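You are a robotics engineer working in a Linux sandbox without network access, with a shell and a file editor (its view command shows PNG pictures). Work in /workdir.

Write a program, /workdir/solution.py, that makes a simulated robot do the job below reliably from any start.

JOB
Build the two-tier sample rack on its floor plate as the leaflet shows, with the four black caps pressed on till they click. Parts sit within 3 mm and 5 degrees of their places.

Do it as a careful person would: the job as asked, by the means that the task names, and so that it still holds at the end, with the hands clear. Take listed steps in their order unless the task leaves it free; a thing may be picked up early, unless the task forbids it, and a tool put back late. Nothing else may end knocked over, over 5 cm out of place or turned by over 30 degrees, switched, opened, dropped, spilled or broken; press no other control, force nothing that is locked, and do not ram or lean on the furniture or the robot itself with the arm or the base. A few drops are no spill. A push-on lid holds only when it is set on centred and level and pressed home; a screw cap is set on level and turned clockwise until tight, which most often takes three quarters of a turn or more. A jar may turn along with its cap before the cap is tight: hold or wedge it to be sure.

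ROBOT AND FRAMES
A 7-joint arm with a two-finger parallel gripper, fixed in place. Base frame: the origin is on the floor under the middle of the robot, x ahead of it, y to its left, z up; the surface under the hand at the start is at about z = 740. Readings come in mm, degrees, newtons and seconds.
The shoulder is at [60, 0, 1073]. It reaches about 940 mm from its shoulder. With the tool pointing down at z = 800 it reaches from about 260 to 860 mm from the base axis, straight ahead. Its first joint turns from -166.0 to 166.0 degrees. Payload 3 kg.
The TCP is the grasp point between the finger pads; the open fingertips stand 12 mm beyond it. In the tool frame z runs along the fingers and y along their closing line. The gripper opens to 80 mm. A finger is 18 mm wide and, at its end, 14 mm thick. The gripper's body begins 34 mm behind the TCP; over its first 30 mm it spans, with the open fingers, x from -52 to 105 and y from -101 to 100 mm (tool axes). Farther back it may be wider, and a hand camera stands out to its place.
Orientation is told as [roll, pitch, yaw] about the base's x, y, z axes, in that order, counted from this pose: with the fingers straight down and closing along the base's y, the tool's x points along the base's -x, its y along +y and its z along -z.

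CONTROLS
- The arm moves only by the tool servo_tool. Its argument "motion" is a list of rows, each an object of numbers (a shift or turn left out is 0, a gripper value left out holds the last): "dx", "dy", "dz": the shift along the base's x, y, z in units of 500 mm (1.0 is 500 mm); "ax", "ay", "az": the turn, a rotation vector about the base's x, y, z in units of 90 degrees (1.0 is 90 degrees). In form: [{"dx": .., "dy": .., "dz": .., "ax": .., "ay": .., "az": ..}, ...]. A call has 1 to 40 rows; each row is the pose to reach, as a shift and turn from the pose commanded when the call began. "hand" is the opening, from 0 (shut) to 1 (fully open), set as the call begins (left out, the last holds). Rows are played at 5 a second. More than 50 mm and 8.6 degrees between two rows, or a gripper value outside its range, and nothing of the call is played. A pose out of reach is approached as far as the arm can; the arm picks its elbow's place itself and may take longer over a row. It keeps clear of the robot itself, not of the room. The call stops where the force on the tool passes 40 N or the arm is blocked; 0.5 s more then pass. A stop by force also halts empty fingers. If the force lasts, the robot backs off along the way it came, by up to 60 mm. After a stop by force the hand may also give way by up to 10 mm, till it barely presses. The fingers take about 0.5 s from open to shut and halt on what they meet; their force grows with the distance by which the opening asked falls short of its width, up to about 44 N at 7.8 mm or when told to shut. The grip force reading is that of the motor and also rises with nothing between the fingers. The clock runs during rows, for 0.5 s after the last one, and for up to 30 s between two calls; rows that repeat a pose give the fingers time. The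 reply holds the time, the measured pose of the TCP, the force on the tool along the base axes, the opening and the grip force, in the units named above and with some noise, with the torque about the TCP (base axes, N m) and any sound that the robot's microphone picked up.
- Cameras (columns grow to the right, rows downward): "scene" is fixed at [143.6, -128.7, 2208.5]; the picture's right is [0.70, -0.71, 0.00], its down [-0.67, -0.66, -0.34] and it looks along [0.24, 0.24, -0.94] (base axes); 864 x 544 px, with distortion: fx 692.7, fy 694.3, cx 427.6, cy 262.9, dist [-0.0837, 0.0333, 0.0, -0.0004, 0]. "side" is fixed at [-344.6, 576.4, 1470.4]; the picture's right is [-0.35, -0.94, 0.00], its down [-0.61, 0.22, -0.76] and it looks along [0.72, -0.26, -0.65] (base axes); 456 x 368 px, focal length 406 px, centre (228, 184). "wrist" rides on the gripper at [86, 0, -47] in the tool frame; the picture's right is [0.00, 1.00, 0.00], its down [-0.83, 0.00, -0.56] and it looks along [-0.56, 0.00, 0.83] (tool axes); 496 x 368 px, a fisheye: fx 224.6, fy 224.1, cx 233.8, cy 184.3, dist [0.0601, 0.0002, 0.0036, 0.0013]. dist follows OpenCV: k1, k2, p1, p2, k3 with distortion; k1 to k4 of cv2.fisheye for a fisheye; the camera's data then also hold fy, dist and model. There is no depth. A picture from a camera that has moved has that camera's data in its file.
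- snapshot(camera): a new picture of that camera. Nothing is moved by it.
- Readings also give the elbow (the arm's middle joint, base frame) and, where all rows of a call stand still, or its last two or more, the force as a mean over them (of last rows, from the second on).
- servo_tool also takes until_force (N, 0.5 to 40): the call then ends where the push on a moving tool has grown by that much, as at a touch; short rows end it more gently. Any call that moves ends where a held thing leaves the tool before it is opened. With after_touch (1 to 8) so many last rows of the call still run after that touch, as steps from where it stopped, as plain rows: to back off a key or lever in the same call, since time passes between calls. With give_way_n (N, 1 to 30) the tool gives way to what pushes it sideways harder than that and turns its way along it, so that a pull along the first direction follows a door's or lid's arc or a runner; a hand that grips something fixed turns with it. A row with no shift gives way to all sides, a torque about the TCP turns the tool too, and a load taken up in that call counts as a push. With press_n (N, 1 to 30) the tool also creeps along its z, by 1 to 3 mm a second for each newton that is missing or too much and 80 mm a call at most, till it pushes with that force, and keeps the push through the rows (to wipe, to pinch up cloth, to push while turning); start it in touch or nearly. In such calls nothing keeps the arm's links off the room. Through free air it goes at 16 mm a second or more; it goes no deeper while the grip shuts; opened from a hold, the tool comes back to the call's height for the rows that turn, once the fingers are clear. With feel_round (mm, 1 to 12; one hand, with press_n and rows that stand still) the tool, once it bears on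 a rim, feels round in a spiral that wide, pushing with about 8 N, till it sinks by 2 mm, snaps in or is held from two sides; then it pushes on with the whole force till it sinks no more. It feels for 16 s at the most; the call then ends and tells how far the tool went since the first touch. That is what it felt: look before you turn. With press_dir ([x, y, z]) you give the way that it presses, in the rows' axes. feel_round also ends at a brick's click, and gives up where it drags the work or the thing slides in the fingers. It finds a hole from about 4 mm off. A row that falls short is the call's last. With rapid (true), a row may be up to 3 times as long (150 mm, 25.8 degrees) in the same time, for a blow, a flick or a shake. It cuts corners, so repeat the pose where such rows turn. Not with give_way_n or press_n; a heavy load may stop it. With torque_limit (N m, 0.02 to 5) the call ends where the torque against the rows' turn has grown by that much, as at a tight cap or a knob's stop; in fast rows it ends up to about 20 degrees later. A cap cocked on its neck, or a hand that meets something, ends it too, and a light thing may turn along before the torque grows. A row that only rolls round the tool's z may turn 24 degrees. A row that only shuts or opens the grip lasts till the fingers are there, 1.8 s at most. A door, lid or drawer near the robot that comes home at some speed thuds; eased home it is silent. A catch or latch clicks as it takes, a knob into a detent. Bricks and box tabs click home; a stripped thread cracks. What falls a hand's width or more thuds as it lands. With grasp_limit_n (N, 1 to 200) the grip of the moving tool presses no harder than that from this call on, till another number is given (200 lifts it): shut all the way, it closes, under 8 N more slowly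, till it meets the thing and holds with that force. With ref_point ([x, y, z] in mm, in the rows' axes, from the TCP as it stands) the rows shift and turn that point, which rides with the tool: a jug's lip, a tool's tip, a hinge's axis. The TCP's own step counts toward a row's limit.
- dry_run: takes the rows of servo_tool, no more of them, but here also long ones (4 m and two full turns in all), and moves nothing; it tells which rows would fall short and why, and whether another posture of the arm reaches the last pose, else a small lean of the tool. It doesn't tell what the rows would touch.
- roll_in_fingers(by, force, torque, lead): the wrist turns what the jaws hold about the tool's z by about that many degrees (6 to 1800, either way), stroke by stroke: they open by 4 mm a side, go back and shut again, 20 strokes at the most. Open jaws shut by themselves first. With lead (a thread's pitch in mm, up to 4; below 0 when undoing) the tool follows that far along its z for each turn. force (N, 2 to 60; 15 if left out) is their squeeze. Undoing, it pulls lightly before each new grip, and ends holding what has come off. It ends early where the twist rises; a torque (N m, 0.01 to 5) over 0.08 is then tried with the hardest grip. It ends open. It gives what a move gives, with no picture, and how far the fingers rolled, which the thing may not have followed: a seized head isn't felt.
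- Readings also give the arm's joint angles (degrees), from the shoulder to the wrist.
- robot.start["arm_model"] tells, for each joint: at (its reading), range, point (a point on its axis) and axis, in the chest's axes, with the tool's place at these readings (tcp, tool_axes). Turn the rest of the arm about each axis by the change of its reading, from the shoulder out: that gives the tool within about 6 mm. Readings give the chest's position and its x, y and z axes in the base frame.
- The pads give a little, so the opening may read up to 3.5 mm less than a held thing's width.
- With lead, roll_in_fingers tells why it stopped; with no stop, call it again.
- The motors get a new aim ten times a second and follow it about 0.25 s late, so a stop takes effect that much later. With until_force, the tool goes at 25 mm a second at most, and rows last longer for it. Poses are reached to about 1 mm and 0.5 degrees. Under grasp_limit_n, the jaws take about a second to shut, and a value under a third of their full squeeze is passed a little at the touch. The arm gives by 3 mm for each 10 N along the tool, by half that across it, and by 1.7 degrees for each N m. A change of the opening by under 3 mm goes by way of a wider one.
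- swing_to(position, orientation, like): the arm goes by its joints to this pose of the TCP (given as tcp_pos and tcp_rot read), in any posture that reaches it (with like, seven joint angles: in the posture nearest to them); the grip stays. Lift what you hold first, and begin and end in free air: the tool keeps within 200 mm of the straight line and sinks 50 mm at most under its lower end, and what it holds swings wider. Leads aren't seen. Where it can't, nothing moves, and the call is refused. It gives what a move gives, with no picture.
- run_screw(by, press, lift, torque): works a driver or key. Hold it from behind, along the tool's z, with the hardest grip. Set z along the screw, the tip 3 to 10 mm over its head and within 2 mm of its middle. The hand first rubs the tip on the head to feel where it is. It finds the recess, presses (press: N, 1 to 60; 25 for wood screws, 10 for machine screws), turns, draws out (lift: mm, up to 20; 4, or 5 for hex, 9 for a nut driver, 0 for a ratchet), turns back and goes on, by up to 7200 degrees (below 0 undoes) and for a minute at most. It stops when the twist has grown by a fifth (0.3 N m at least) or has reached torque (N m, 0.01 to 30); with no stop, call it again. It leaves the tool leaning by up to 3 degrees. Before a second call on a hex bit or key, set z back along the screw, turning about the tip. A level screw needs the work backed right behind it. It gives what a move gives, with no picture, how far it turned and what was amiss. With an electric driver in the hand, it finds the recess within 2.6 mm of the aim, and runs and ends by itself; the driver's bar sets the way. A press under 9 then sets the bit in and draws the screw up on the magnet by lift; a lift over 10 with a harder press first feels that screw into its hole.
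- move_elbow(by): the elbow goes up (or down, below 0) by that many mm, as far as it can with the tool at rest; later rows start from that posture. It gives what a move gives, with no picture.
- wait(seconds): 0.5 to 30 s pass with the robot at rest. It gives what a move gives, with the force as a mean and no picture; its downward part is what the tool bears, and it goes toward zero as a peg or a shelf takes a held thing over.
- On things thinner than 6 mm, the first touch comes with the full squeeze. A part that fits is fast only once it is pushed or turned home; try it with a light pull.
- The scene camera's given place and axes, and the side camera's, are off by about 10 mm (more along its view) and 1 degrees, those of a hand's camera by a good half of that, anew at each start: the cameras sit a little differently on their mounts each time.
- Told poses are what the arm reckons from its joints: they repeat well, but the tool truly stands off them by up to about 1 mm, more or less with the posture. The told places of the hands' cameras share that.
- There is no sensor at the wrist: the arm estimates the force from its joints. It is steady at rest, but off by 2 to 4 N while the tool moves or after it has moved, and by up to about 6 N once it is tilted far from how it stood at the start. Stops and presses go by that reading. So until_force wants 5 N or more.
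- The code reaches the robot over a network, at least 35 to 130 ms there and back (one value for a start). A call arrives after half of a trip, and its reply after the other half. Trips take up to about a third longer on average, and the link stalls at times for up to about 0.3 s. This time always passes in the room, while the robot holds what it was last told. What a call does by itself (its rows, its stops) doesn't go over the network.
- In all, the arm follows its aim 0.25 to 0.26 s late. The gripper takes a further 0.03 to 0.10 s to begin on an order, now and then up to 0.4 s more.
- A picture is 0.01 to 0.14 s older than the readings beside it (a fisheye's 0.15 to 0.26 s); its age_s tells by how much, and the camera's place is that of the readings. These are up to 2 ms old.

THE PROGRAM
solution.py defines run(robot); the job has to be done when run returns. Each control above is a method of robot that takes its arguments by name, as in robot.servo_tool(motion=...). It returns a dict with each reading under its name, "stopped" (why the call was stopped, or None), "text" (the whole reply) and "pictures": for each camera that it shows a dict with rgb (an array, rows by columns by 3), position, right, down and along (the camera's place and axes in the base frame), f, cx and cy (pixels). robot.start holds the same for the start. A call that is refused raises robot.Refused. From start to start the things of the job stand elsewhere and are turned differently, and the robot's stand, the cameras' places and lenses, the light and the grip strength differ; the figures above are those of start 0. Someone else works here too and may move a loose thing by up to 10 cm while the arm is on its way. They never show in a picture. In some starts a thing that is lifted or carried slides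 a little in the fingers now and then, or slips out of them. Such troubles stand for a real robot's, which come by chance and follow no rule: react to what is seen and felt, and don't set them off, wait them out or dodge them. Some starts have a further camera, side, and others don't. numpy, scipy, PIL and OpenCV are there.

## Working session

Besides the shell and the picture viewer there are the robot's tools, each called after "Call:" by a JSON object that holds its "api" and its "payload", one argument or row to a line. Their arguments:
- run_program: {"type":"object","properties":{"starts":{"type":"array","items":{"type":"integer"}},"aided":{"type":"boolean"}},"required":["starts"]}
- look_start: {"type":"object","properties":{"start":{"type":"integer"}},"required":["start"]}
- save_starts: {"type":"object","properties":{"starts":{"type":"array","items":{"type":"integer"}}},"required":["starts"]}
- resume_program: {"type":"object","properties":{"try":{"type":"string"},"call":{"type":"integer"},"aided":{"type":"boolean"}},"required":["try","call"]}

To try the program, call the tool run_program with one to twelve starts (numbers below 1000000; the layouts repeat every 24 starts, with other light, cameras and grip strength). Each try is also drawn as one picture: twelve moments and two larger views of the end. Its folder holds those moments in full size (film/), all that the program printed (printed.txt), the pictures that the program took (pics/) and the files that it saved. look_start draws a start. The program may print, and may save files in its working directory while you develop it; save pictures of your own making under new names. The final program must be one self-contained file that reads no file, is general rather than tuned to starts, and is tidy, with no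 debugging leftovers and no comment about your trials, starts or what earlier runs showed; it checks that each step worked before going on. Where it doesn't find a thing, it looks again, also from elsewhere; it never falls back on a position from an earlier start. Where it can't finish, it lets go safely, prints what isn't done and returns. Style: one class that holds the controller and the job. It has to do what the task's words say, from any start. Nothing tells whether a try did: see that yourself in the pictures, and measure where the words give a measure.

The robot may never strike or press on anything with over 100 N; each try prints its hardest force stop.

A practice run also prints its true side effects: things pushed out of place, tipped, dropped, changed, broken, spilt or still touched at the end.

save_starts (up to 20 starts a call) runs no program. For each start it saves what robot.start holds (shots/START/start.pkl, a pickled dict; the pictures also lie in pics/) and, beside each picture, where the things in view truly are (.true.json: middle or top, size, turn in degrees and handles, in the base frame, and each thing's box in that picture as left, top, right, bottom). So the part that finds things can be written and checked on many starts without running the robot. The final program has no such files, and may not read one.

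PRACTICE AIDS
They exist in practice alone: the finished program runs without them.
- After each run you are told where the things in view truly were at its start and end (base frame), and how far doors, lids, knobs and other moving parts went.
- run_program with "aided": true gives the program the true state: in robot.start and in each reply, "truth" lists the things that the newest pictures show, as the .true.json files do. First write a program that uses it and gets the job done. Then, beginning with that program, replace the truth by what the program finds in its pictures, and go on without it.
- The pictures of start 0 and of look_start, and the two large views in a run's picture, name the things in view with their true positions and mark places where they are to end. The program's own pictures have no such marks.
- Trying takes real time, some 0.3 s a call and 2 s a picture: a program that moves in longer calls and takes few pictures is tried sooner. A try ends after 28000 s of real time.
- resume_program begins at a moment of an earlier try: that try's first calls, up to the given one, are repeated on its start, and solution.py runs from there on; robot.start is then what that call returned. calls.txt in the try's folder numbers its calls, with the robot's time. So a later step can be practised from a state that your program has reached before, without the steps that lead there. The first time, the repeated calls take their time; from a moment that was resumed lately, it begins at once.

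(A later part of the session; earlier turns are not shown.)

```bash
cd /workdir && cat src/d_colour.py src/e_fit.py src/f_find.py
```

```text
def tones(rgb):
    """Red against green, blue against green, and green, as logarithms."""
    red, green, blue = np.moveaxis(np.log(np.asarray(rgb, np.float32) + 8), -1, 0)
    return np.array([red - green, blue - green, green])


def bench_tone(images):
    """The tones of the bench top, the commonest bright tan in these images: it tells the colour cast."""
    rgb = np.vstack([cv2.blur(np.asarray(image, np.float32), (3, 3))[::3, ::3].reshape(-1, 3) for image in images])
    found = tones(rgb[(rgb[:, 1] > 0.6 * np.percentile(rgb[:, 1], 85)) & (rgb[:, 0] < 250)])
    found = found[:, (found[0] > 0) & (found[0] < 0.4) & (found[1] > -0.7) & (found[1] < -0.24)]
    return np.median(found, axis=1) if found.shape[1] > 200 else np.array([0.17, -0.4, 5.1])


def classify(rgb, bench):
    """For each colour of the kit, how well each pixel matches it, from 0 to 1."""
    warm, cool, light = tones(rgb) - (bench - (0.17, -0.4, 0)).astype(np.float32)[:, None, None]
    redder, bluer = warm - 0.17 + 0.055 * light, cool + 0.4 - 0.17 * light
    neutral = ramp(cool - warm, -0.42, -0.25) * ramp(cool - warm, 0.15, 0.03)
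    match = np.zeros((STEEL,) + light.shape, np.float32)
    match[BLUE] = ramp(cool + 0.3 * warm, 0.1, 0.25)
    match[ORANGE] = ramp(warm + 0.22 * cool, 0.2, 0.32) * ramp(light + warm, -1.9, -1.5)
    match[YELLOW] = ramp(cool + 2 * warm, 0.2, -0.15) * ramp(cool, -0.7, -0.95) * ramp(warm + 0.1 * light, 0.12, 0.22)
    match[BENCH] = ramp(abs(redder), 0.075, 0.04) * ramp(abs(bluer), 0.17, 0.1) * ramp(light, -1.2, -0.7)
    match[WOOD] = ramp(redder, 0.04, 0.08) * ramp(light, -1.5, -1.1) * (1 - match[ORANGE]) * (1 - match[YELLOW])
    match[BLACK] = np.maximum(ramp(light, -0.7, -1.7), neutral * ramp(light, -0.15, -0.4))
    match[BLACK] *= 1 - match[[BLUE, ORANGE, YELLOW]].max(0)
    match[GREY] = ramp(bluer, 0.12, 0.2) * ramp(cool - warm, 0.12, 0.02) * ramp(light, -1.3, -0.6) * ramp(warm, 0.2, 0.1)
    match[WHITE] = ramp(bluer, 0.08, 0.16) * ramp(cool - warm, 0, -0.1) * ramp(light, -1.2, -0.5) * ramp(warm, 0.2, 0.1)
    match[SLATE] = np.maximum(ramp(cool - warm, -0.1, 0.05) * ramp(light, 0, -0.2), 0.5 * ramp(light, -1.1, -1.6))
    match[SLATE] *= 1 - match[BLUE]
    return match


# ---------------------------------------------------------------- fitting shapes to pictures

LEVEL = (8, 8, 0.01, 0.005, 0.005, 10)


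def outline(view, shape, pose, others):
    """The points where the shape's coloured pieces end in this view, unless something hides them."""
    eye, axes = view.pose[:3, 3], pose[:3, :3]
    sight = shape.points - apply(inverse(pose), eye)
    facing = [dot(face, sight) for face in shape.faces]
    index = np.flatnonzero((facing[0] * facing[1] < 0) & (shape.colours[shape.piece] != STEEL))
    index = index[sample(view.valid, project(view, apply(pose, shape.points[index]))) > 0.99]
    points, along = apply(pose, shape.points[index]), shape.along[index] @ axes.T
    outward = unit(np.cross(along, points - eye))
    outward *= np.sign(dot(outward @ axes, shape.faces[0][index] + shape.faces[1][index]))[:, None]
    colours, depth = shape.colours[shape.piece[index]], norm(points - eye)
    pixel = (depth / view.lens.focal[0])[:, None]
    rays = np.vstack([unit(points + outward * pixel * step - eye) for step in (0.15, 2.5)])
    met, met_colour = (a.reshape(2, -1) for a in cast_all([(shape, pose)] + others, eye, rays))
    keep = (met > depth - 4).all(0) & (met_colour != colours).all(0)
    points, along, outward = points[keep], along[keep], outward[keep]
    pixels = project(view, points)
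    tangents = (project(view, points + 0.1 * along) - pixels) * 10
    normals = unit(tangents[:, ::-1] * (1, -1))
    scale = dot(project(view, points + 0.1 * outward) - pixels, normals) * 10
    return SimpleNamespace(points=points, pixels=pixels, normals=normals * np.sign(scale)[:, None],
                           gain=outward * abs(scale)[:, None], colours=colours[keep],
                           share=np.minimum(norm(tangents), 1.5))


def match_edges(view, shape, pose, others, reach):
    """The outline, with the offset (pixels) to the picture's best edge for each point and the trust in it."""
    line = outline(view, shape, pose, others)
    steps = np.arange(-reach - 2, reach + 2.1, 0.5)
    grid = line.pixels[:, None] + line.normals[:, None] * steps[:, None]
    sideways = line.normals[:, None, ::-1] * (1, -1)
    rgb = sum(sample(view.rgb, grid + sideways * k) for k in (-1, 0, 1)) / 3
    own = np.zeros(grid.shape[:2])
    for colour in set(line.colours):
        own[line.colours == colour] = sample(view.colours[colour], grid[line.colours == colour])
    slope = norm(rgb[:, 4:-2] - rgb[:, 2:-4])
    before, peak, after = slope[:, :-2], slope[:, 1:-1], slope[:, 2:]
    seen = sample(view.valid, grid[:, 4:-4])
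    trust = ramp(own[:, :-8] - 0.8 * own[:, 8:], 0.05, 0.5) * ramp(peak, 2, 8) * (peak >= before) * (peak > after) * seen
    best = np.arange(len(grid)), (trust * np.sqrt(peak) * np.exp(-0.7 * (steps[4:-4] / reach) ** 2)).argmax(1)
    fraction = (before[best] - after[best]) / np.minimum(before[best] - 2 * peak[best] + after[best], -1e-6) / 2
    line.offset, line.trust = steps[4:-4][best[1]] + 0.5 * np.clip(fraction, -1, 1), trust[best]
    return line


def edge_rows(line, pivot, axes):
    """How each offset changes with a shift along and a turn about these axes through the pivot."""
    return np.hstack([line.gain @ axes, np.radians(np.cross(line.points - pivot, line.gain) @ axes)])


def solve_edges(rows, lines, reach, drift, slack):
    """The step that best cancels the offsets, ignoring stray edges and keeping drift + step within its slack."""
    offsets = np.concatenate([line.offset for line in lines])
    trust = np.concatenate([line.trust * line.share for line in lines])
    step, stiffness = np.zeros(rows.shape[1]), 1 / np.square(slack)
    for width in (0.8, 0.4, 0.25, 0.25):
        weighted = rows.T * trust / (1 + ((offsets - rows @ step) / (width * reach)) ** 2) ** 2
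        step = np.linalg.solve(weighted @ rows + np.diag(stiffness), weighted @ offsets - stiffness * drift)
    return step


def support(lines):
    """The share of the outlines that lies on edges of the pictures; the worst direction counts extra."""
    share = np.concatenate([line.share for line in lines])
    found = share * np.concatenate([line.trust * ramp(abs(line.offset), 1.8, 0.8) for line in lines])
    overall = found.sum() / (share.sum() + 4)
    facing = (unit(np.vstack([line.gain[:, :2] for line in lines])) @ rod(0, 0, (0, 1), sides=12)[:6, :2].T) ** 4
    return 0.7 * overall + 0.3 * ((found @ facing + 3 * overall) / (share @ facing + 3)).min()


def fit_group(views, bodies, slack, others, reaches, axes, pivot):
    """The common move that puts the bodies' outlines on the views' edges, and their support then.

    slack tells how far they may be expected to shift along and turn about the axes.
    """
    def match_all(move, reach):
        moved = [(shape, move @ pose) for shape, pose in bodies]
        return [match_edges(view, *body, moved[:number] + moved[number + 1:] + list(others), reach)
                for view in views for number, body in enumerate(moved)]

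    move, drift = np.eye(4), np.zeros(6)
    for reach in reaches:
        lines = match_all(move, reach)
        rows = np.vstack([edge_rows(line, pivot + axes @ drift[:3], axes) for line in lines])
        drift += solve_edges(rows, lines, reach, drift, slack)
        move = nudge(np.eye(4), np.r_[axes @ drift[:3], axes @ drift[3:]], pivot)
    return move, support(match_all(move, 2))


def fit(views, shape, start, slack, others=(), reaches=(6, 4, 3, 2, 2), axes=np.eye(3), pivot=None):
    """The pose near start at which the shape's outline lies on the views' edges, and its support."""
    pivot = apply(start, shape.middle) if pivot is None else pivot
    move, quality = fit_group(views, [(shape, start)], slack, others, reaches, axes, pivot)
    return move @ start, quality


def fit_mount(views, plate):
    """Fits the camera's error on its mount along with the plate's pose, corrects the views, and gives both."""
    slack = np.array([8, 8, 8, 1, 1, 1, 30, 30, 0.05, 0.01, 0.01, 5])
    drift, mount = np.zeros(12), np.eye(4)
    for reach in (14, 10, 6, 4, 3, 2, 2, 2):
        lines = [match_edges(view, SHAPES['plate'], plate, [], reach) for view in views]
        rows = np.block([[-edge_rows(line, view.pose[:3, 3], view.pose[:3, :3]), edge_rows(line, plate[:3, 3], np.eye(3))]
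                         for view, line in zip(views, lines)])
        step = solve_edges(rows, lines, reach, drift, slack)
        change = shift(*step[:3]) @ turn(*step[3:6])
        drift, mount, plate = drift + step, mount @ change, nudge(plate, step[6:], plate[:3, 3])
        for view in views:
            view.pose = view.pose @ change
    return mount, plate


# ---------------------------------------------------------------- finding things

CELL = 4.0
# The support from which a thing counts as seen.
SURE = {'plate': 0.43, 'frame': 0.55, 'beam': 0.6, 'bar': 0.6, 'bollard': 0.36, 'cap': 0.58}


def ground_grid(centre, radius, z):
    """The points of a level square grid, by x and y."""
    offsets = np.arange(-radius, radius + 1, CELL)
    x, y = np.meshgrid(centre[0] + offsets, centre[1] + offsets, indexing='ij')
    return np.dstack([x, y, np.full_like(x, z)])


def colour_sums(views, points, colours):
    """For each point, the number of views that show it, and the sum of each colour's match there."""
    sums = np.zeros((len(colours) + 1, points[..., 0].size), np.float32)
    for view in views:
        pixels = project(view, points.reshape(-1, 3))
        for total, image in zip(sums, [view.valid] + [view.colours[colour] * view.valid for colour in colours]):
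            total += sample(image, pixels)
    return sums.reshape((-1,) + points.shape[:-1])


def find_board(views, kind, centre, radius):
    """The rough pose of the patch of bench that looks most like the plate, the holder or the leaflet's foot."""
    shape = SHAPES[kind]
    half_x, half_y, top = shape.corners[:8].max(0)
    x, y, _ = np.moveaxis(ground_grid((0, 0), 240, 0), -1, 0)
    inner, outer = ((abs(x) < half_x + rim) & (abs(y) < half_y + rim) for rim in (0, 20))
    if kind == 'leaflet':
        inner, outer, top = inner & (y > 0) & (y < 30), outer & (abs(y) < 30), 0
    kernel = (inner / inner.sum() - 0.9 * outer / outer.sum()).astype(np.float32)
    grid = ground_grid(centre, radius, BENCH_Z + top)
    seen, own, bench = colour_sums(views, grid, [shape.colours[0], BENCH])
    evidence = (own - bench) / (own + bench + 0.2 * seen + 0.3)
    middle, best = (len(grid) - 1) / 2, (-np.inf, None)
    for yaw in range(0, 360, 3):
        turned = cv2.warpAffine(evidence, cv2.getRotationMatrix2D((middle, middle), -yaw, 1), evidence.shape)
        _, score, _, (column, row) = cv2.minMaxLoc(cv2.filter2D(turned, -1, kernel, borderType=cv2.BORDER_CONSTANT))
        if score > best[0]:
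            best = score, turn(0, 0, yaw) @ shift((row - middle) * CELL, (column - middle) * CELL)
    return shift(*grid.mean((0, 1))[:2], BENCH_Z) @ best[1]


def label_forward(views, plate):
    """The plate's pose, turned so that its label lies where the views show it."""
    def whiteness(pose):
        return colour_sums(views, apply(pose, box(range(-50, 51, 5), (-76, -71, -66), [PLATE_TOP])), [WHITE])[1].sum()
    return max(plate, plate @ turn(0, 0, 180), key=whiteness)


def find_bench(views, centre):
    """The corners of the bench top."""
    grid = ground_grid(centre, 800, BENCH_Z)
    seen, bench = colour_sums(views, grid, [BENCH])
    labels, _ = ndimage.label(ndimage.binary_opening(bench > np.maximum(1.5, 0.5 * seen), iterations=2))
    top = grid[labels == np.bincount(labels.ravel())[1:].argmax() + 1]
    return cv2.boxPoints(cv2.minAreaRect(top[:, :2].astype(np.float32)))


def find_clutter(views, bench, bodies):
    """Points of the bench that are covered by something other than these bodies."""
    grid = ground_grid(bench.mean(0), 760, BENCH_Z + 2)
    seen, bare = colour_sums(views, grid, [BENCH])
    points = grid[ndimage.binary_opening((bare < 0.15 * seen + 0.1) & (inside_by(bench, grid) > 15), iterations=2)]
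    for shape, pose in bodies:
        points = points[distance(shape, apply(inverse(pose), points)) > 25]
    return points


def inside_by(corners, points):
    """How far points lie inside the rectangle with these corners."""
    sides = corners[[1, 3]] - corners[0]
    return (norm(sides) / 2 - abs((points[..., :2] - corners.mean(0)) @ unit(sides).T)).min(-1)


def carve(views, centre, radius, height, bench):
    """A grid over the bench that tells for each colour how sure the views are that a cell is filled with it."""
    ground = ground_grid(centre, radius, BENCH_Z + CELL / 2)
    size = ground.shape[:2] + (int(height / CELL),)
    within = (inside_by(bench, ground) > 8) & (norm((ground - SHOULDER)[..., :2]) < 990)
    cells = np.argwhere(np.broadcast_to(within[..., None], size))
    empty = np.zeros(len(cells), np.float32)
    for view in views:
        empty += colour_sums([view], ground[0, 0] + cells * CELL, [BENCH])[1]
        cells, empty = cells[empty < 1.5 + 0.2 * len(views)], empty[empty < 1.5 + 0.2 * len(views)]
    colours = [BLUE, ORANGE, YELLOW, GREY, BLACK, WHITE]
    seen, *sums = colour_sums(views, ground[0, 0] + cells * CELL, colours)
    filled = {}
    for colour, own in zip(colours, sums):
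        hidden = np.minimum(sum(total for total in sums[:4] if total is not own), seen - own)
        filled[colour] = np.full(size, -0.5, np.float32)
        filled[colour][tuple(cells.T)] = np.maximum((2 * own + hidden - seen) / (seen - 0.7 * hidden + 0.7), -0.5)
    return SimpleNamespace(origin=ground[0, 0], filled=filled, floor=np.zeros(size[:2]))


@lru_cache(maxsize=None)
def probes(kind):
    """Points well spread through a thing's main colour, and points just outside the thing."""
    shape, random = SHAPES[kind], np.random.default_rng(0)
    inner = []
    for number in np.flatnonzero(shape.colours == shape.colours[0]):
        edge = shape.points[shape.piece == number]
        inner.append(edge[random.integers(len(edge), size=(len(edge), 2))].mean(1) * 0.9 + edge.mean(0) * 0.1)
    outer = random.uniform(shape.corners.min(0) - 10, shape.corners.max(0) + 10, (6000, 3))
    spread = []
    for points, count in ((np.vstack(inner), 72), (outer[abs(distance(shape, outer) - 8) < 2], 48)):
        chosen, gaps = [], norm(points - points.mean(0))
        for _ in range(count):
            chosen.append(points[gaps.argmax()])
            gaps = np.minimum(gaps, norm(points - chosen[-1]))
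        spread.append(np.array(chosen))
    return spread


def guess_poses(space, kind, count):
    """The resting poses, all unlike, in which a thing best matches the filled cells of its colour."""
    shape, (core, halo) = SHAPES[kind], probes(kind)
    filled = space.filled[shape.colours[0]]
    seeds = np.argwhere(filled > 0.25)
    seeds = seeds[seeds[:, 2] * CELL < space.floor[seeds[:, 0], seeds[:, 1]] + shape.corners[:, 2].max() + 8]
    seeds = seeds[np.random.default_rng(0).permutation(len(seeds))[:9000]]
    thick = core[distance(shape, core) <= np.percentile(distance(shape, core), 30)]
    anchor = thick[norm(thick - shape.middle).argmin()]
    strides = np.array(filled.strides) // filled.itemsize

    def values(places, points):
        offsets = np.round(points / CELL).astype(int)
        levels = np.clip(places[:, 2:] + offsets[:, 2], 0, filled.shape[2] - 1)
        return filled.take((places[:, :2] @ strides[:2])[:, None] + offsets[:, :2] @ strides[:2] + levels, mode='clip')

    def match(places, pose, points):
        around = values(places, apply(pose, halo[:points * 2 // 3]))
        return values(places, apply(pose, core[:points])).mean(1) - 0.7 * np.maximum(around, 0).mean(1)

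    guesses = []
    for rest, yaw in product(RESTS[kind], range(0, 360, 6)):
        pose = turn(0, 0, yaw) @ rest @ shift(*-anchor)
        foot = (seeds[:, 2] + 0.5) * CELL + apply(pose, shape.corners)[:, 2].min()
        borne = (foot > -CELL) & (foot < space.floor[seeds[:, 0], seeds[:, 1]] + 2 * CELL)
        places, foot = seeds[borne], foot[borne]
        hanging = 0.004 * np.clip(foot, 0, 25)
        best = np.argsort(hanging - match(places, pose, 14))[:400]
        scores = match(places[best], pose, len(core)) - hanging[best]
        places, scores = places[best[np.argsort(-scores)]], -np.sort(-scores)
        apart = np.sort(np.unique(places[:, :2] // 8 @ strides[:2], return_index=True)[1])
        guesses += [(scores[i], shift(*space.origin + places[i] * CELL) @ pose) for i in apart[:count] if scores[i] > 0.08]
    chosen, spots = [], 0
    for _, pose in sorted(guesses, key=lambda guess: -guess[0]):
        near = [other for other in chosen if norm(apply(pose, shape.middle) - apply(other, shape.middle)) < 40]
        alike = [other for other in near if abs(tilt(pose) - tilt(other)) < 45]
        if (near or spots < count) and len(alike) < 1 + (kind == 'frame') and all(pose_gap(kind, pose, other) > 25 for other in alike):
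            chosen.append(pose)
            spots += not near
    return chosen


def like_poses(kind, pose):
    """All poses in which a part is the same as in this one."""
    step = {'beam': 180, 'bar': 180, 'cap': 90, 'bollard': 15}.get(kind, 360)
    return [pose @ turn(0, 0, angle) for angle in range(0, 360, step)]


def pose_gap(kind, one, other):
    """How far the farthest corner of a part has to go from one pose to the other."""
    corners = SHAPES[kind].corners * ((0, 0, 1) if kind == 'bollard' else 1)
    return min(norm(apply(pose, corners) - apply(other, corners)).max() for pose in like_poses(kind, one)[:4])


def gap_below(kind, pose, others):
    """How far a part is from the nearest thing that could bear it."""
    points = apply(pose, SHAPES[kind].points)
    return min([points[:, 2].min() - BENCH_Z] + [distance(shape, apply(inverse(at), points)).min() for shape, at in others])


def set_level(kind, pose, height):
    """The nearest pose in which a part lies flat on a surface this high over the bench."""
    shape = SHAPES[kind]
    up = pose[:3, abs(pose[2, :3]).argmax()]
    error = Rotation.align_vectors([(0, 0, np.sign(up[2]))], [up])[0].as_rotvec(degrees=True)
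    level = nudge(pose, np.r_[0, 0, 0, error], apply(pose, shape.middle))
    return shift(0, 0, BENCH_Z + height - apply(level, shape.corners)[:, 2].min()) @ level


def settle(views, kind, guess, others):
    """Fits a loose part. Where it may as well lie flat on the bench, the plate or the holder, it is set so."""
    shape = SHAPES[kind]
    middle = apply(guess, shape.middle)
    others = [(s, at) for s, at in others if norm(apply(at, s.middle) - middle) < s.radius + shape.radius + 150]
    lean = {'frame': (8, 8), 'beam': (0.1, 3), 'bar': (3, 0.1)}.get(kind, (0.1, 0.1))
    axes = guess[:3, :3] if kind == 'frame' else turn(0, 0, heading(guess[:3, 0]))[:3, :3]
    pose, quality = fit(views, shape, guess, (8, 8, 4, *lean, 10), others, (6, 4, 3, 2), axes)
    for height in (0, PLATE_TOP, HOLDER_TOP):
        level = set_level(kind, pose, height)
        if pose_gap(kind, pose, level) < 9 and abs(gap_below(kind, level, others)) < 2:
            level, level_quality = fit(views, shape, level, LEVEL, others, (3, 2))
            if level_quality > quality - (0.05 if kind == 'frame' else 0.15):
                return level, max(quality, level_quality)
    return pose, quality


def other_rests(kind, pose):
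    """The poses that a part in this pose is most easily mistaken for."""
    shape = SHAPES[kind]
    if kind == 'frame':
        return [pose @ shift(0, 0, 50) @ turn(*axis) @ shift(0, 0, -50) for axis in 180 * np.eye(3)]
    foot = apply(pose, shape.corners)[:, 2].min()
    axes = {'beam': [0], 'bar': [1]}.get(kind, [0, 1])
    poses = [pose @ shift(*shape.middle) @ turn(*angle * np.eye(3)[axis]) @ shift(*-shape.middle)
             for axis in axes for angle in (90, 180, 270)]
    poses += [pose @ shift(x) for x in (-24, -12, 12, 24) if kind == 'beam']
    return [shift(0, 0, foot - apply(other, shape.corners)[:, 2].min()) @ other for other in poses]


def clear_space(space, kind, pose):
    """Empties the cells that a thing which is known accounts for."""
    shape = SHAPES[kind]
    corners = (apply(pose, shape.corners) - space.origin) / CELL
    low = np.maximum(corners.min(0) - 3, 0).astype(int)
    high = np.minimum(corners.max(0) + 4, space.filled[BLUE].shape).astype(int)
    if (high > low).all():
        cells = np.indices(high - low).reshape(3, -1).T + low
        gaps = distance(shape, apply(inverse(pose), space.origin + cells * CELL))
        if kind != 'leaflet':
            np.maximum.at(space.floor, tuple(cells[gaps < 10, :2].T), min(HOLDER_TOP if kind == 'plate' else np.inf,
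                                                                         corners[:, 2].max() * CELL))
        for colour, filled in space.filled.items():
            own = tuple(cells[gaps < (7 if colour in shape.colours or kind == 'leaflet' else 1)].T)
            filled[own] = np.minimum(filled[own], -0.1)


@lru_cache(maxsize=None)
def bulk(kind):
    """Points all through a part."""
    shape = SHAPES[kind]
    points = np.random.default_rng(0).uniform(shape.corners.min(0), shape.corners.max(0), (4000, 3))
    return points[distance(shape, points) < -1.5][:200]


def overlaps(kind, pose, others):
    """Whether a good deal of a part would lie within other bodies."""
    points = apply(pose, bulk(kind))
    return any((distance(shape, apply(inverse(at), points)) < 0).mean() > 0.2 for shape, at in others)


def presence(views, kind, pose, others):
    """How much better the views' colours are explained with a part in this pose than without it, from -1 to 1."""
    points, gains = apply(pose, bulk(kind)), []
    for view in views:
        eye, pixels = view.pose[:3, 3], project(view, points)
        (depth, own), (behind, other) = (cast_all(bodies, eye, unit(points - eye)) for bodies in ([(SHAPES[kind], pose)], others))
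        match = [sample(image, pixels) for image in (*view.colours, view.colours[GREY])]
        gain = np.choose(own, match, mode='clip') - np.choose(other, match, mode='clip')
        gains += list(gain[(depth < behind) & (sample(view.valid, pixels) > 0.99)])
    return sum(gains) / (len(gains) + 20)


def find(views, space, kind, count, others):
    """The poses of up to count parts of a kind, besides the bodies (shape, pose) that are known."""
    def rating(result):
        pose, quality = result
        unlikely = 0.05 * (tilt(pose) > 45) + 0.25 * (tilt(pose) > 135 and kind == 'bollard')
        unlikely += 0.03 * max(0, abs(gap_below(kind, pose, others)) - 3)
        return quality - unlikely - 0.5 * ramp(presence(views, kind, pose, others), 0.35, 0)

    found, others = [], list(others)
    for _ in range(3):
        guesses = guess_poses(space, kind, 2 * (count - len(found)) + (8 if kind == 'cap' else 3)) if len(found) < count else []
        if kind == 'cap':
            guesses += [set_level(kind, shift(*apply(guess, SHAPES[kind].middle)) @ turn(0, 0, yaw), 0)
                        for guess in guesses for yaw in (0, 30, 60)]
        for result in sorted((settle(views, kind, guess, others) for guess in guesses), key=rating, reverse=True):
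            if len(found) < count and rating(result) > 0.7 * SURE[kind] and not overlaps(kind, result[0], others):
                result = max((settle(views, kind, guess, others) for guess in [result[0]] + other_rests(kind, result[0])),
                             key=rating)
                find.log.append((kind, [round(float(rating(result)), 2)], result[0][:3, 3].round().tolist()))  # DEV
                if rating(result) > SURE[kind] and not overlaps(kind, result[0], others):
                    found.append(result[0])
                    others.append((SHAPES[kind], result[0]))
                    clear_space(space, kind, result[0])
            elif rating(result) < 0.5 * SURE[kind]:
                clear_space(space, kind, result[0])
    return found


find.log = []  # DEV
```

```bash
cd /workdir && cat src/g_plan.py
```

```text
# ---------------------------------------------------------------- the arm

UP, DOWN = np.array([0.0, 0.0, 1.0]), turn(0, 180)
SHOULDER = np.array([60.0, 0.0, 1073.0])
UPPER_ARM, FOREARM, WRIST_BACK, WRIST_ASIDE = 326.6, 392.8, 210.0, 88.0
UPPER_ARM_KINK, FOREARM_KINK, MID_YAW = 14.6, 12.1, 45.0
# The last stretch of the way to a part, which the hand goes along its fingers.
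RUN_IN = 45.0


def tool_pose(reading):
    pose = shift(*reading['tcp_pos'])
    pose[:3, :3] = Rotation.from_euler('xyz', reading['tcp_rot'], degrees=True).as_matrix()
    return pose @ DOWN


def polar(tool):
    """A tool pose as seen from the shoulder: radius, bearing, height, two leans and yaw."""
    offset = tool[:2, 3] - SHOULDER[:2]
    local = turn(0, 0, -heading(offset)) @ tool @ DOWN
    lean = unit(np.cross(UP, local[:3, 2])) * tilt(local)
    yaw = wrap(heading((turn(*-lean) @ local)[:3, 0]), posture(tool).twist)
    return np.r_[norm(offset), heading(offset), tool[2, 3], lean[:2], yaw]


def from_polar(radius, bearing, z, lean_aside=0.0, lean_inward=0.0, yaw=0.0):
    return (shift(*SHOULDER[:2]) @ turn(0, 0, bearing) @ shift(radius, 0, z)
            @ turn(lean_aside, lean_inward) @ turn(0, 0, yaw) @ DOWN)


def span(tools):
    """How near the wrist can be to the shoulder at these tool poses."""
    behind = tools[..., :3, 3] - WRIST_BACK * tools[..., :3, 2] - SHOULDER
    return norm(behind - WRIST_ASIDE * across(behind, tools[..., :3, 2]))


def corner_angle(one, other, opposite):
    """The angle between two sides of a triangle."""
    return np.degrees(np.arccos(np.clip((one ** 2 + other ** 2 - opposite ** 2) / (2 * one * other), -1, 1)))


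def posture(tools):
    """With the elbow on top: the wrist as seen from the shoulder, the axes of the forearm and of the wrist's
    hinge, and how far the wrist is bent and the tool twisted."""
    axis = tools[..., :3, 2]
    behind = tools[..., :3, 3] - WRIST_BACK * axis - SHOULDER
    aside = ahead = unit(np.cross(axis, np.cross(UP, behind)))
    for _ in range(3):
        wrist = behind - WRIST_ASIDE * aside
        dip = np.radians(corner_angle(norm(wrist), FOREARM, UPPER_ARM) + FOREARM_KINK)[..., None]
        forearm = np.cos(dip) * unit(wrist) - np.sin(dip) * across(UP, unit(wrist))
        aside = across(forearm + 0.6 * ramp(dot(forearm, axis), 0.8, 0.95)[..., None] * ahead, axis)
    bend = heading([dot(forearm, axis), dot(forearm, aside) * np.sign(dot(aside, ahead))])
    twist = wrap(heading([-dot(aside, tools[..., :3, 0]), -dot(aside, tools[..., :3, 1])]), MID_YAW)
    return SimpleNamespace(wrist=wrist, forearm=forearm, hinge=np.cross(aside, axis), bend=bend, twist=twist)


def joint_angles(tool):
    arm = posture(tool)
    left = unit(np.cross(UP, arm.wrist))
    upper = heading([arm.wrist[2], norm(arm.wrist[:2])]) - corner_angle(norm(arm.wrist), UPPER_ARM, FOREARM)
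    elbow = 180 - corner_angle(UPPER_ARM, FOREARM, norm(arm.wrist)) + UPPER_ARM_KINK + FOREARM_KINK
    roll = heading([left @ arm.hinge, np.cross(left, arm.hinge) @ arm.forearm])
    return np.array([heading(arm.wrist), upper - UPPER_ARM_KINK, 0, elbow, roll, arm.bend, -arm.twist])


def strain(tools):
    """How awkward these tool poses are for the arm; infinite where they are out of reach."""
    arm, length, lean = posture(tools), span(tools), 180 - tilt(tools)
    twist, farthest = abs(arm.twist - MID_YAW), np.maximum(length, span(tools @ shift(0, 0, -RUN_IN)))
    cost = (lean / 30 + 0.3 * ramp(length, 230, 185) + 0.3 * ramp(farthest, 690, 716) + 0.4 * ramp(twist, 120, 158)
            + ramp(lean, 15, 30) * (2 * ramp(arm.bend, 35, 10) + ramp(twist, 120, 158)))
    possible = (185 < length) & (farthest < 716) & (lean < 62) & (twist < 158) & (arm.bend > np.minimum(lean - 20, 10))
    return np.where(possible & (arm.bend < 170), cost, np.inf)


def into_reach(tool, nearest=220, farthest=712):
    """The pose, moved toward the robot or away from it till it is well within reach."""
    outward = unit(tool[:2, 3] - SHOULDER[:2])
    for _ in range(100):
        length = span(tool)
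        if nearest < length < farthest:
            break
        tool = shift(*outward * (4 if length < 400 else -4)) @ tool
    return tool


def arm_balls(tool):
    """The middles and radii of balls that make up the wrist and the forearm, which bulges along the wrist's hinge."""
    arm = posture(tool)
    balls = np.array([(back, 0, 60) for back in (0, 60, 120, 180, 240)] + [(0, 82, 50), (60, 85, 40), (120, 70, 45)])
    return SHOULDER + arm.wrist + balls[:, :2] @ [-arm.forearm, arm.hinge], balls[:, 2]


# ---------------------------------------------------------------- room

AMPLE = 12.0


def obstacles(bodies):
    """The points along the bodies' edges, and the bodies that have wide faces."""
    points = np.vstack([apply(pose, shape.points) for shape, pose in bodies])
    cells = np.round(points / 2.5).astype(int) @ (1, 2000, 4000000)
    return SimpleNamespace(points=points[np.unique(cells, return_index=True)[1]],
                           boards=[(shape, pose) for shape, pose in bodies if shape.radius > 120])


def near_to(points, corners):
    """Those of the points that lie near the box round the corners."""
    return points[((points > corners.min(0) - AMPLE) & (points < corners.max(0) + AMPLE)).all(1)]


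def room(shape, poses, around):
    """About the least gap, up to an ample one, that a shape keeps from the obstacles in these poses."""
    points, gap = near_to(around.points, np.vstack([apply(pose, shape.corners) for pose in poses])), AMPLE
    for pose in poses:
        gap = distance(shape, near_to(apply(inverse(pose), points), shape.corners)).min(initial=gap)
        for board, at in around.boards:
            gap = distance(board, near_to(apply(inverse(at) @ pose, shape.points), board.corners)).min(initial=gap)
        if gap < 0:
            break
    return gap


def hand_room(tool, opening, around):
    """The least gap that the hand and the arm have at this pose, and the hand as it draws back or rises from there."""
    hand = hand_shape(round(opening))
    if apply(tool, hand.corners)[:, 2].min() < BENCH_Z + 1.5:
        return 0.0
    middles, radii = arm_balls(tool)
    high = around.points[around.points[:, 2] > middles[:, 2].min() - 90]
    gaps = [norm(high[:, None] - middles).min(0, initial=np.inf)]
    gaps += [distance(board, apply(inverse(at), middles)) for board, at in around.boards]
    poses = [tool @ shift(0, 0, -length) for length in (0, 8, 20, 35, 55, 80, 110, 150, 200, 260)]
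    poses += [shift(0, 0, length) @ tool for length in (10, 25, 45, 70, 100, 140, 190) if tilt(tool) < 175]
    return min((np.min(gaps, axis=0) - radii).min() - 10, room(hand, poses, around))


def is_covered(kind, pose, bodies):
    """Whether one of the bodies lies over a part."""
    points = apply(pose, SHAPES[kind].points[::2])
    eye = points.mean(0) + 1e5 * UP
    return (cast_all(bodies, eye, unit(points - eye))[0] < norm(points - eye) - 3).mean() > 0.06


# ---------------------------------------------------------------- grasps

RELEASE = 9.0
# The turns in which a part is set down on its way to standing upright, the last stage first.
# A cap that is set on its edge and a bar that is set on its end tip over to upright.
STAGES = {
    'frame': [[turn()], [turn(0, -90), turn(0, 79)], [turn(90), turn(-90)]],
    'beam': [[turn()], [turn(0, 90)], [turn(90), turn(-90)]],
    'bar': [[turn(), turn(90)], [turn(0, 180)], [turn(0, 90), turn(0, -90)]],
    'bollard': [[turn()], [turn(0, 90)], [turn(0, 180)]],
    'cap': [[turn(), turn(0, 15)], [turn(0, 90), turn(0, 105)], [turn(0, 180)]],
}


def holds(kind):
    """Where the fingers can close on a part: point, closing axis, width and cost. A cost over 1 is no hold to build with."""
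    if kind == 'frame':
        return ([((0, y, 89), 0, 12, abs(y) / 80) for y in (0, -12, 12, -24, 24)]
                + [((0, y, z), axis, 17.6, 1.2) for y in (-POST_Y, POST_Y) for z in range(10, 96, 6) for axis in (0, 1)])
    if kind == 'beam':
        return ([((x, 0, 12), 1, 12, abs(abs(x) - 20) / 70) for x in range(-60, 61, 20)]
                + [((x, 0, 9), 1, 12, 1.6) for x in (-85, 85)]
                + [((x, y, 9), 2, 18, 1.2 + abs(x) / 100) for x in (0, -50, 50, -58, 58, -85, 85) for y in (-3, 3)])
    if kind == 'bar':
        return [((x, y, z), axis, width, cost + abs(y) / 40) for y in (0, -15, 15, -30, 30, -45, 45)
                for x, z, axis, width, cost in ((0, 11.5, 0, 26, 0), (0, 6, 0, 24, 1.2), (-4, 8, 2, 16, 1.2), (4, 8, 2, 16, 1.2))]
    if kind == 'bollard':
        return [((0, 0, z), 1, 20, abs(z - 34) / 50) for z in (12, 17, 22, 28, 34)]
    return [((0, 0, z), 1, 19, cost) for z, cost in ((21, 0), (15, 1.2), (9, 1.2))]


@lru_cache(maxsize=None)
def grasps(kind):
    """The poses of the tool in a part's frame in which it can hold the part, with the openings that fit round it."""
    shape, found = SHAPES[kind], []
    caps = [(SHAPES['cap'], shift(0, y, TIER)) for y in (-POST_Y, POST_Y) if kind == 'frame']
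    pad, part = box(np.linspace(-8, 8, 5), [0], np.linspace(-6, 11, 8)), obstacles([(shape, np.eye(4))] + caps)
    for (point, axis, width, cost), flip, lean, back in product(holds(kind), (0, 180), range(0, 360, 15), range(0, 13, 3)):
        closing = [turn(0, 0, 90), turn(), turn(90)][axis] @ turn(0, 0, flip)
        pose = shift(*point) @ closing @ turn(0, lean) @ DOWN @ shift(0, 0, -back)
        layers = pad + np.outer([1.5 - width / 2, width / 2 - 1.5, -0.6 - width / 2, width / 2 + 0.6], (0, 1, 0))[:, None]
        shares = (distance(shape, apply(pose, layers.reshape(-1, 3))) < 0).reshape(4, -1).mean(1)
        if shares[:2].min() > 0.2 and not shares[2:].any():
            openings = [width + spare for spare in (18, 10) if room(hand_shape(round(width + spare)), [pose], part) > 1.5]
            if width + 10 in openings:
                found.append(SimpleNamespace(pose=pose, width=width, openings=openings, exact=cost < 1 and tilt(pose) > 148,
                                             cost=cost + back / 30 + ramp(shares[:2].min(), 0.5, 0.1)))
    return found


def on_bench(kind, spots, rests):
    """Poses of a part on these spots of the bench, in these turns and facing every way."""
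    shape = SHAPES[kind]
    rests = [rest @ shift(*-shape.middle) for rest in rests]
    return [shift(*spot - UP * apply(rest, shape.corners)[:, 2].min()) @ turn(0, 0, yaw) @ rest
            for spot, rest, yaw in product(spots, rests, range(0, 360, 30))]


def settled(kind, pose):
    """The pose in which a part that is set down on the bench like this comes to rest."""
    return set_level(kind, pose, 0) if kind == 'cap' else pose


def pose_costs(tools, tried):
    """The strain of tool poses, more for those that were tried before, and their twists."""
    costs, twists = np.full(tools.shape[:-2], np.inf), np.zeros(tools.shape[:-2])
    above = (tilt(tools) > 118) & ((tools[..., 2, :3] @ hand_shape(20).corners.T).min(-1) + tools[..., 2, 3] > BENCH_Z + 2)
    times = sum((abs(tools[above] - pose) < (0.3, 0.3, 0.3, 10)).all((1, 2)) for pose in tried)
    costs[above] = strain(tools[above]) + np.take([0, 0.7, 3, np.inf], times, mode='clip')
    twists[above] = posture(tools[above]).twist
    return costs, twists


def plan_transfer(kind, pose, ends, bodies, tried=(), exact=False, accept=lambda end: True):
    """The best way to take a part from its pose and to set it down in one of the ends, or None.

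    It is made of a grasp, the tool's pose when it takes the part, the hand's opening before that, and the end.
    """
    options, around = [grasp for grasp in grasps(kind) if grasp.exact or not exact], obstacles(bodies)
    takes, puts = (np.array(poses)[:, None] @ [grasp.pose for grasp in options] for poses in (like_poses(kind, pose), ends))
    (take_cost, take_twist), (put_cost, put_twist) = pose_costs(takes, tried), pose_costs(puts, tried)
    costs = (np.array([grasp.cost for grasp in options]) + take_cost[:, None] + put_cost
             + (abs(take_twist[:, None] - put_twist) + abs(put_twist - MID_YAW)) / 900 + tilt(np.array(ends))[:, None] / 20)
    openings, checked = {}, set()

    def tightness(tool, opening):
        gap = hand_room(tool, opening, around)
        return 1.5 * ramp(gap, AMPLE, 2) ** 2 if gap > 2 else np.inf

    while costs.min() < np.inf:
        start, end, number = np.unravel_index(costs.argmin(), costs.shape)
        grasp = options[number]
        if (start, number) not in openings:
            cost, openings[start, number] = min((tightness(takes[start, number], opening) + 0.1 * rank, opening)
                                                for rank, opening in enumerate(grasp.openings))
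            costs[start, :, number] += cost
        elif (end, number) not in checked:
            checked.add((end, number))
            costs[:, end, number] += tightness(puts[end, number], grasp.width + RELEASE)
        elif accept(ends[end]):
            return SimpleNamespace(grasp=grasp, tool=takes[start, number], opening=openings[start, number],
                                   end=ends[end], cost=costs[start, end, number])
        else:
            costs[:, end] = np.inf
    return None


def plan_aside(kind, pose, spots, bodies, tried=()):
    """A transfer to one of the spots that stands a part upright, or else brings it a stage nearer to that."""
    around, later = obstacles(bodies), []

    def accept(end):
        return room(SHAPES[kind], [end], around) > 8 and (
            not later or plan_transfer(kind, settled(kind, end), later, bodies))

    for rests in STAGES[kind]:
        plan = plan_transfer(kind, pose, on_bench(kind, spots, rests), bodies, tried, accept=accept)
        if plan:
            return plan
        later += on_bench(kind, spots, rests)
    return None


def plan_lift(kind, pose, bodies):
    """The best way just to lift a part out from between the bodies, or None."""
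    return None if is_covered(kind, pose, bodies) else plan_transfer(kind, pose, like_poses(kind, shift(0, 0, 1) @ pose), bodies)


def fingertips_on(point):
    """Tool poses, leaning and facing every way, that set the tips of the shut fingers on a point."""
    tools = []
    for aside, inward, yaw in product((0, -20, 20), (0, -20, 20, -30, 30, -42, -52), range(0, 360, 30)):
        tool = from_polar(0, heading(point - SHOULDER), 0, aside, inward, yaw)
        tips = apply(tool, box((-9, 9), (-14, 14), [12]))
        if abs(tool[2, 1]) < 0.2:
            tools.append(shift(*point - tips[tips[:, 2] < tips[:, 2].min() + 1].mean(0)) @ tool)
    return np.array(tools)


def plan_drag(kind, pose, bodies, tried, accept):
    """A way to draw a flat part under the fingertips to where it can be lifted, or None: the tool's pose and the pull."""
    shape, around, plans = SHAPES[kind], obstacles(bodies), []
    middle = apply(pose, shape.middle)
    top = middle + UP * (200 - cast(shape, pose, middle + 200 * UP, -UP[None])[0].clip(0, 200))
    if kind == 'frame' or top[2] > BENCH_Z + 40:
        return None
    tools = fingertips_on(top)
    costs = pose_costs(tools, tried)[0]
    tools = [tools[n] for n in np.argsort(costs) if costs[n] < np.inf and hand_room(tools[n], 0, around) > 3]
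    for length in (25, 50, 80, 120, 170):
        for way in range(0, 360, 30):
            pull = turn(0, 0, way)[:3, 0] * length
            path = [shift(*pull * share + 3 * UP) @ pose for share in np.linspace(0, 1, length // 10)[1:]]
            if accept(path[-1]) and room(shape, path, around) > 1.5:
                tool = next((tool for tool in tools if strain(shift(*pull) @ tool) < np.inf
                             and hand_room(shift(*pull) @ tool, 0, around) > 3), None)
                lift = tool is not None and plan_lift(kind, shift(*pull) @ pose, bodies)
                if lift:
                    plans.append(SimpleNamespace(tool=tool, pull=pull, cost=lift.cost + strain(tool) + length / 50))
        if any(plan.cost < strain(tools[0]) + length / 30 for plan in plans):
            break
    return min(plans, key=lambda plan: plan.cost, default=None)


# ---------------------------------------------------------------- routes

def height_map(things, held):
    """The heights that a travelling hand has to clear, in cells of 10 mm round the robot. A loose frame may have been moved."""
    frames_known = sum(thing.kind == 'frame' for thing in things) == KIT['frame']
    heights = np.full((300, 300), BENCH_Z + (45 if frames_known else 130), np.float32)
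    for thing in (thing for thing in things if thing is not held):
        points = apply(thing.pose, SHAPES[thing.kind].points)
        margin = 11 if thing.kind == 'frame' and thing.place is None else 3
        for top in np.linspace(points[:, 2].max(), BENCH_Z, 12 if thing.kind == 'leaflet' else 1):
            upper = points[points[:, 2] > (top - 30 if thing.kind == 'leaflet' else 0)]
            hull = cv2.convexHull((upper[:, 1::-1] / 10 + 150).astype(np.int32))
            stamp = cv2.fillConvexPoly(np.zeros_like(heights), hull, float(top))
            heights = np.maximum(heights, cv2.polylines(stamp, [hull], True, float(top), 2 * margin + 1))
    return heights


def lift_needed(heights, tool, carried):
    """How far the tool has to rise for the arm, the hand and what it carries (points in the tool frame) to pass."""
    middles, radii = arm_balls(tool)
    skin = middles[:, None] + radii[:, None, None] * box((-2, -1, 0, 1, 2), (-2, -1, 0, 1, 2), [-1])
    points = np.vstack([apply(tool, carried), skin.reshape(-1, 3)])
    cells = np.clip(points[:, :2] / 10 + 150, 0, 299).astype(int)
    return max(0.0, (heights[cells[:, 0], cells[:, 1]] + 15 - points[:, 2]).max())


def route(start, goal, heights, carried):
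    """Poses that lead round the robot from start to goal, over everything in between."""
    one, two = polar(start), polar(goal)
    count = int(max(abs(two - one) / (25, 2.5, 60, 7, 7, 7))) + 2
    steps = np.linspace(one, two, count)
    for step, _ in product(steps, range(2)):
        step[2] += lift_needed(heights, into_reach(from_polar(*step)), carried)
    levels = ndimage.maximum_filter1d(steps[:, 2], 3)
    steps[:, 2] = np.minimum(np.maximum.accumulate(levels), np.maximum.accumulate(levels[::-1])[::-1])
    steps = np.vstack([np.linspace(one, steps[0], 5)[1:], steps[1:-1], np.linspace(steps[-1], two, 5)[:-1]])
    return [into_reach(from_polar(*step)) for step in steps] + [goal]


def viewpoint(camera_in_tool, target, side, slope, reach):
    """The tool pose in which the wrist camera looks down at the target from that side of the robot's bearing."""
    yaw = heading(target - SHOULDER) + side
    tool = turn(0, 0, yaw) @ turn(0, slope - 90 + tilt(camera_in_tool)) @ DOWN
    return into_reach(shift(*target - apply(tool @ camera_in_tool, (0, 0, reach))) @ tool, 265)


def spaced(start, poses, stride):
    """Poses along the lines from start through these poses, at most a stride and 8 degrees apart."""
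    corners = [start] + list(poses)
    legs = [np.r_[b[:3, 3] - a[:3, 3], turn_between(a, b)] for a, b in zip(corners, corners[1:])]
    marks = np.cumsum([0] + [max(norm(leg[:3]) / stride, norm(leg[3:]) / min(8, stride), 1e-6) for leg in legs])
    stops = np.interp(np.linspace(0, marks[-1], int(np.ceil(marks[-1])) + 1)[1:], marks, range(len(marks))) - 1e-9
    return [nudge(corners[int(at)], legs[int(at)] * (at % 1), corners[int(at)][:3, 3]) for at in stops]
```

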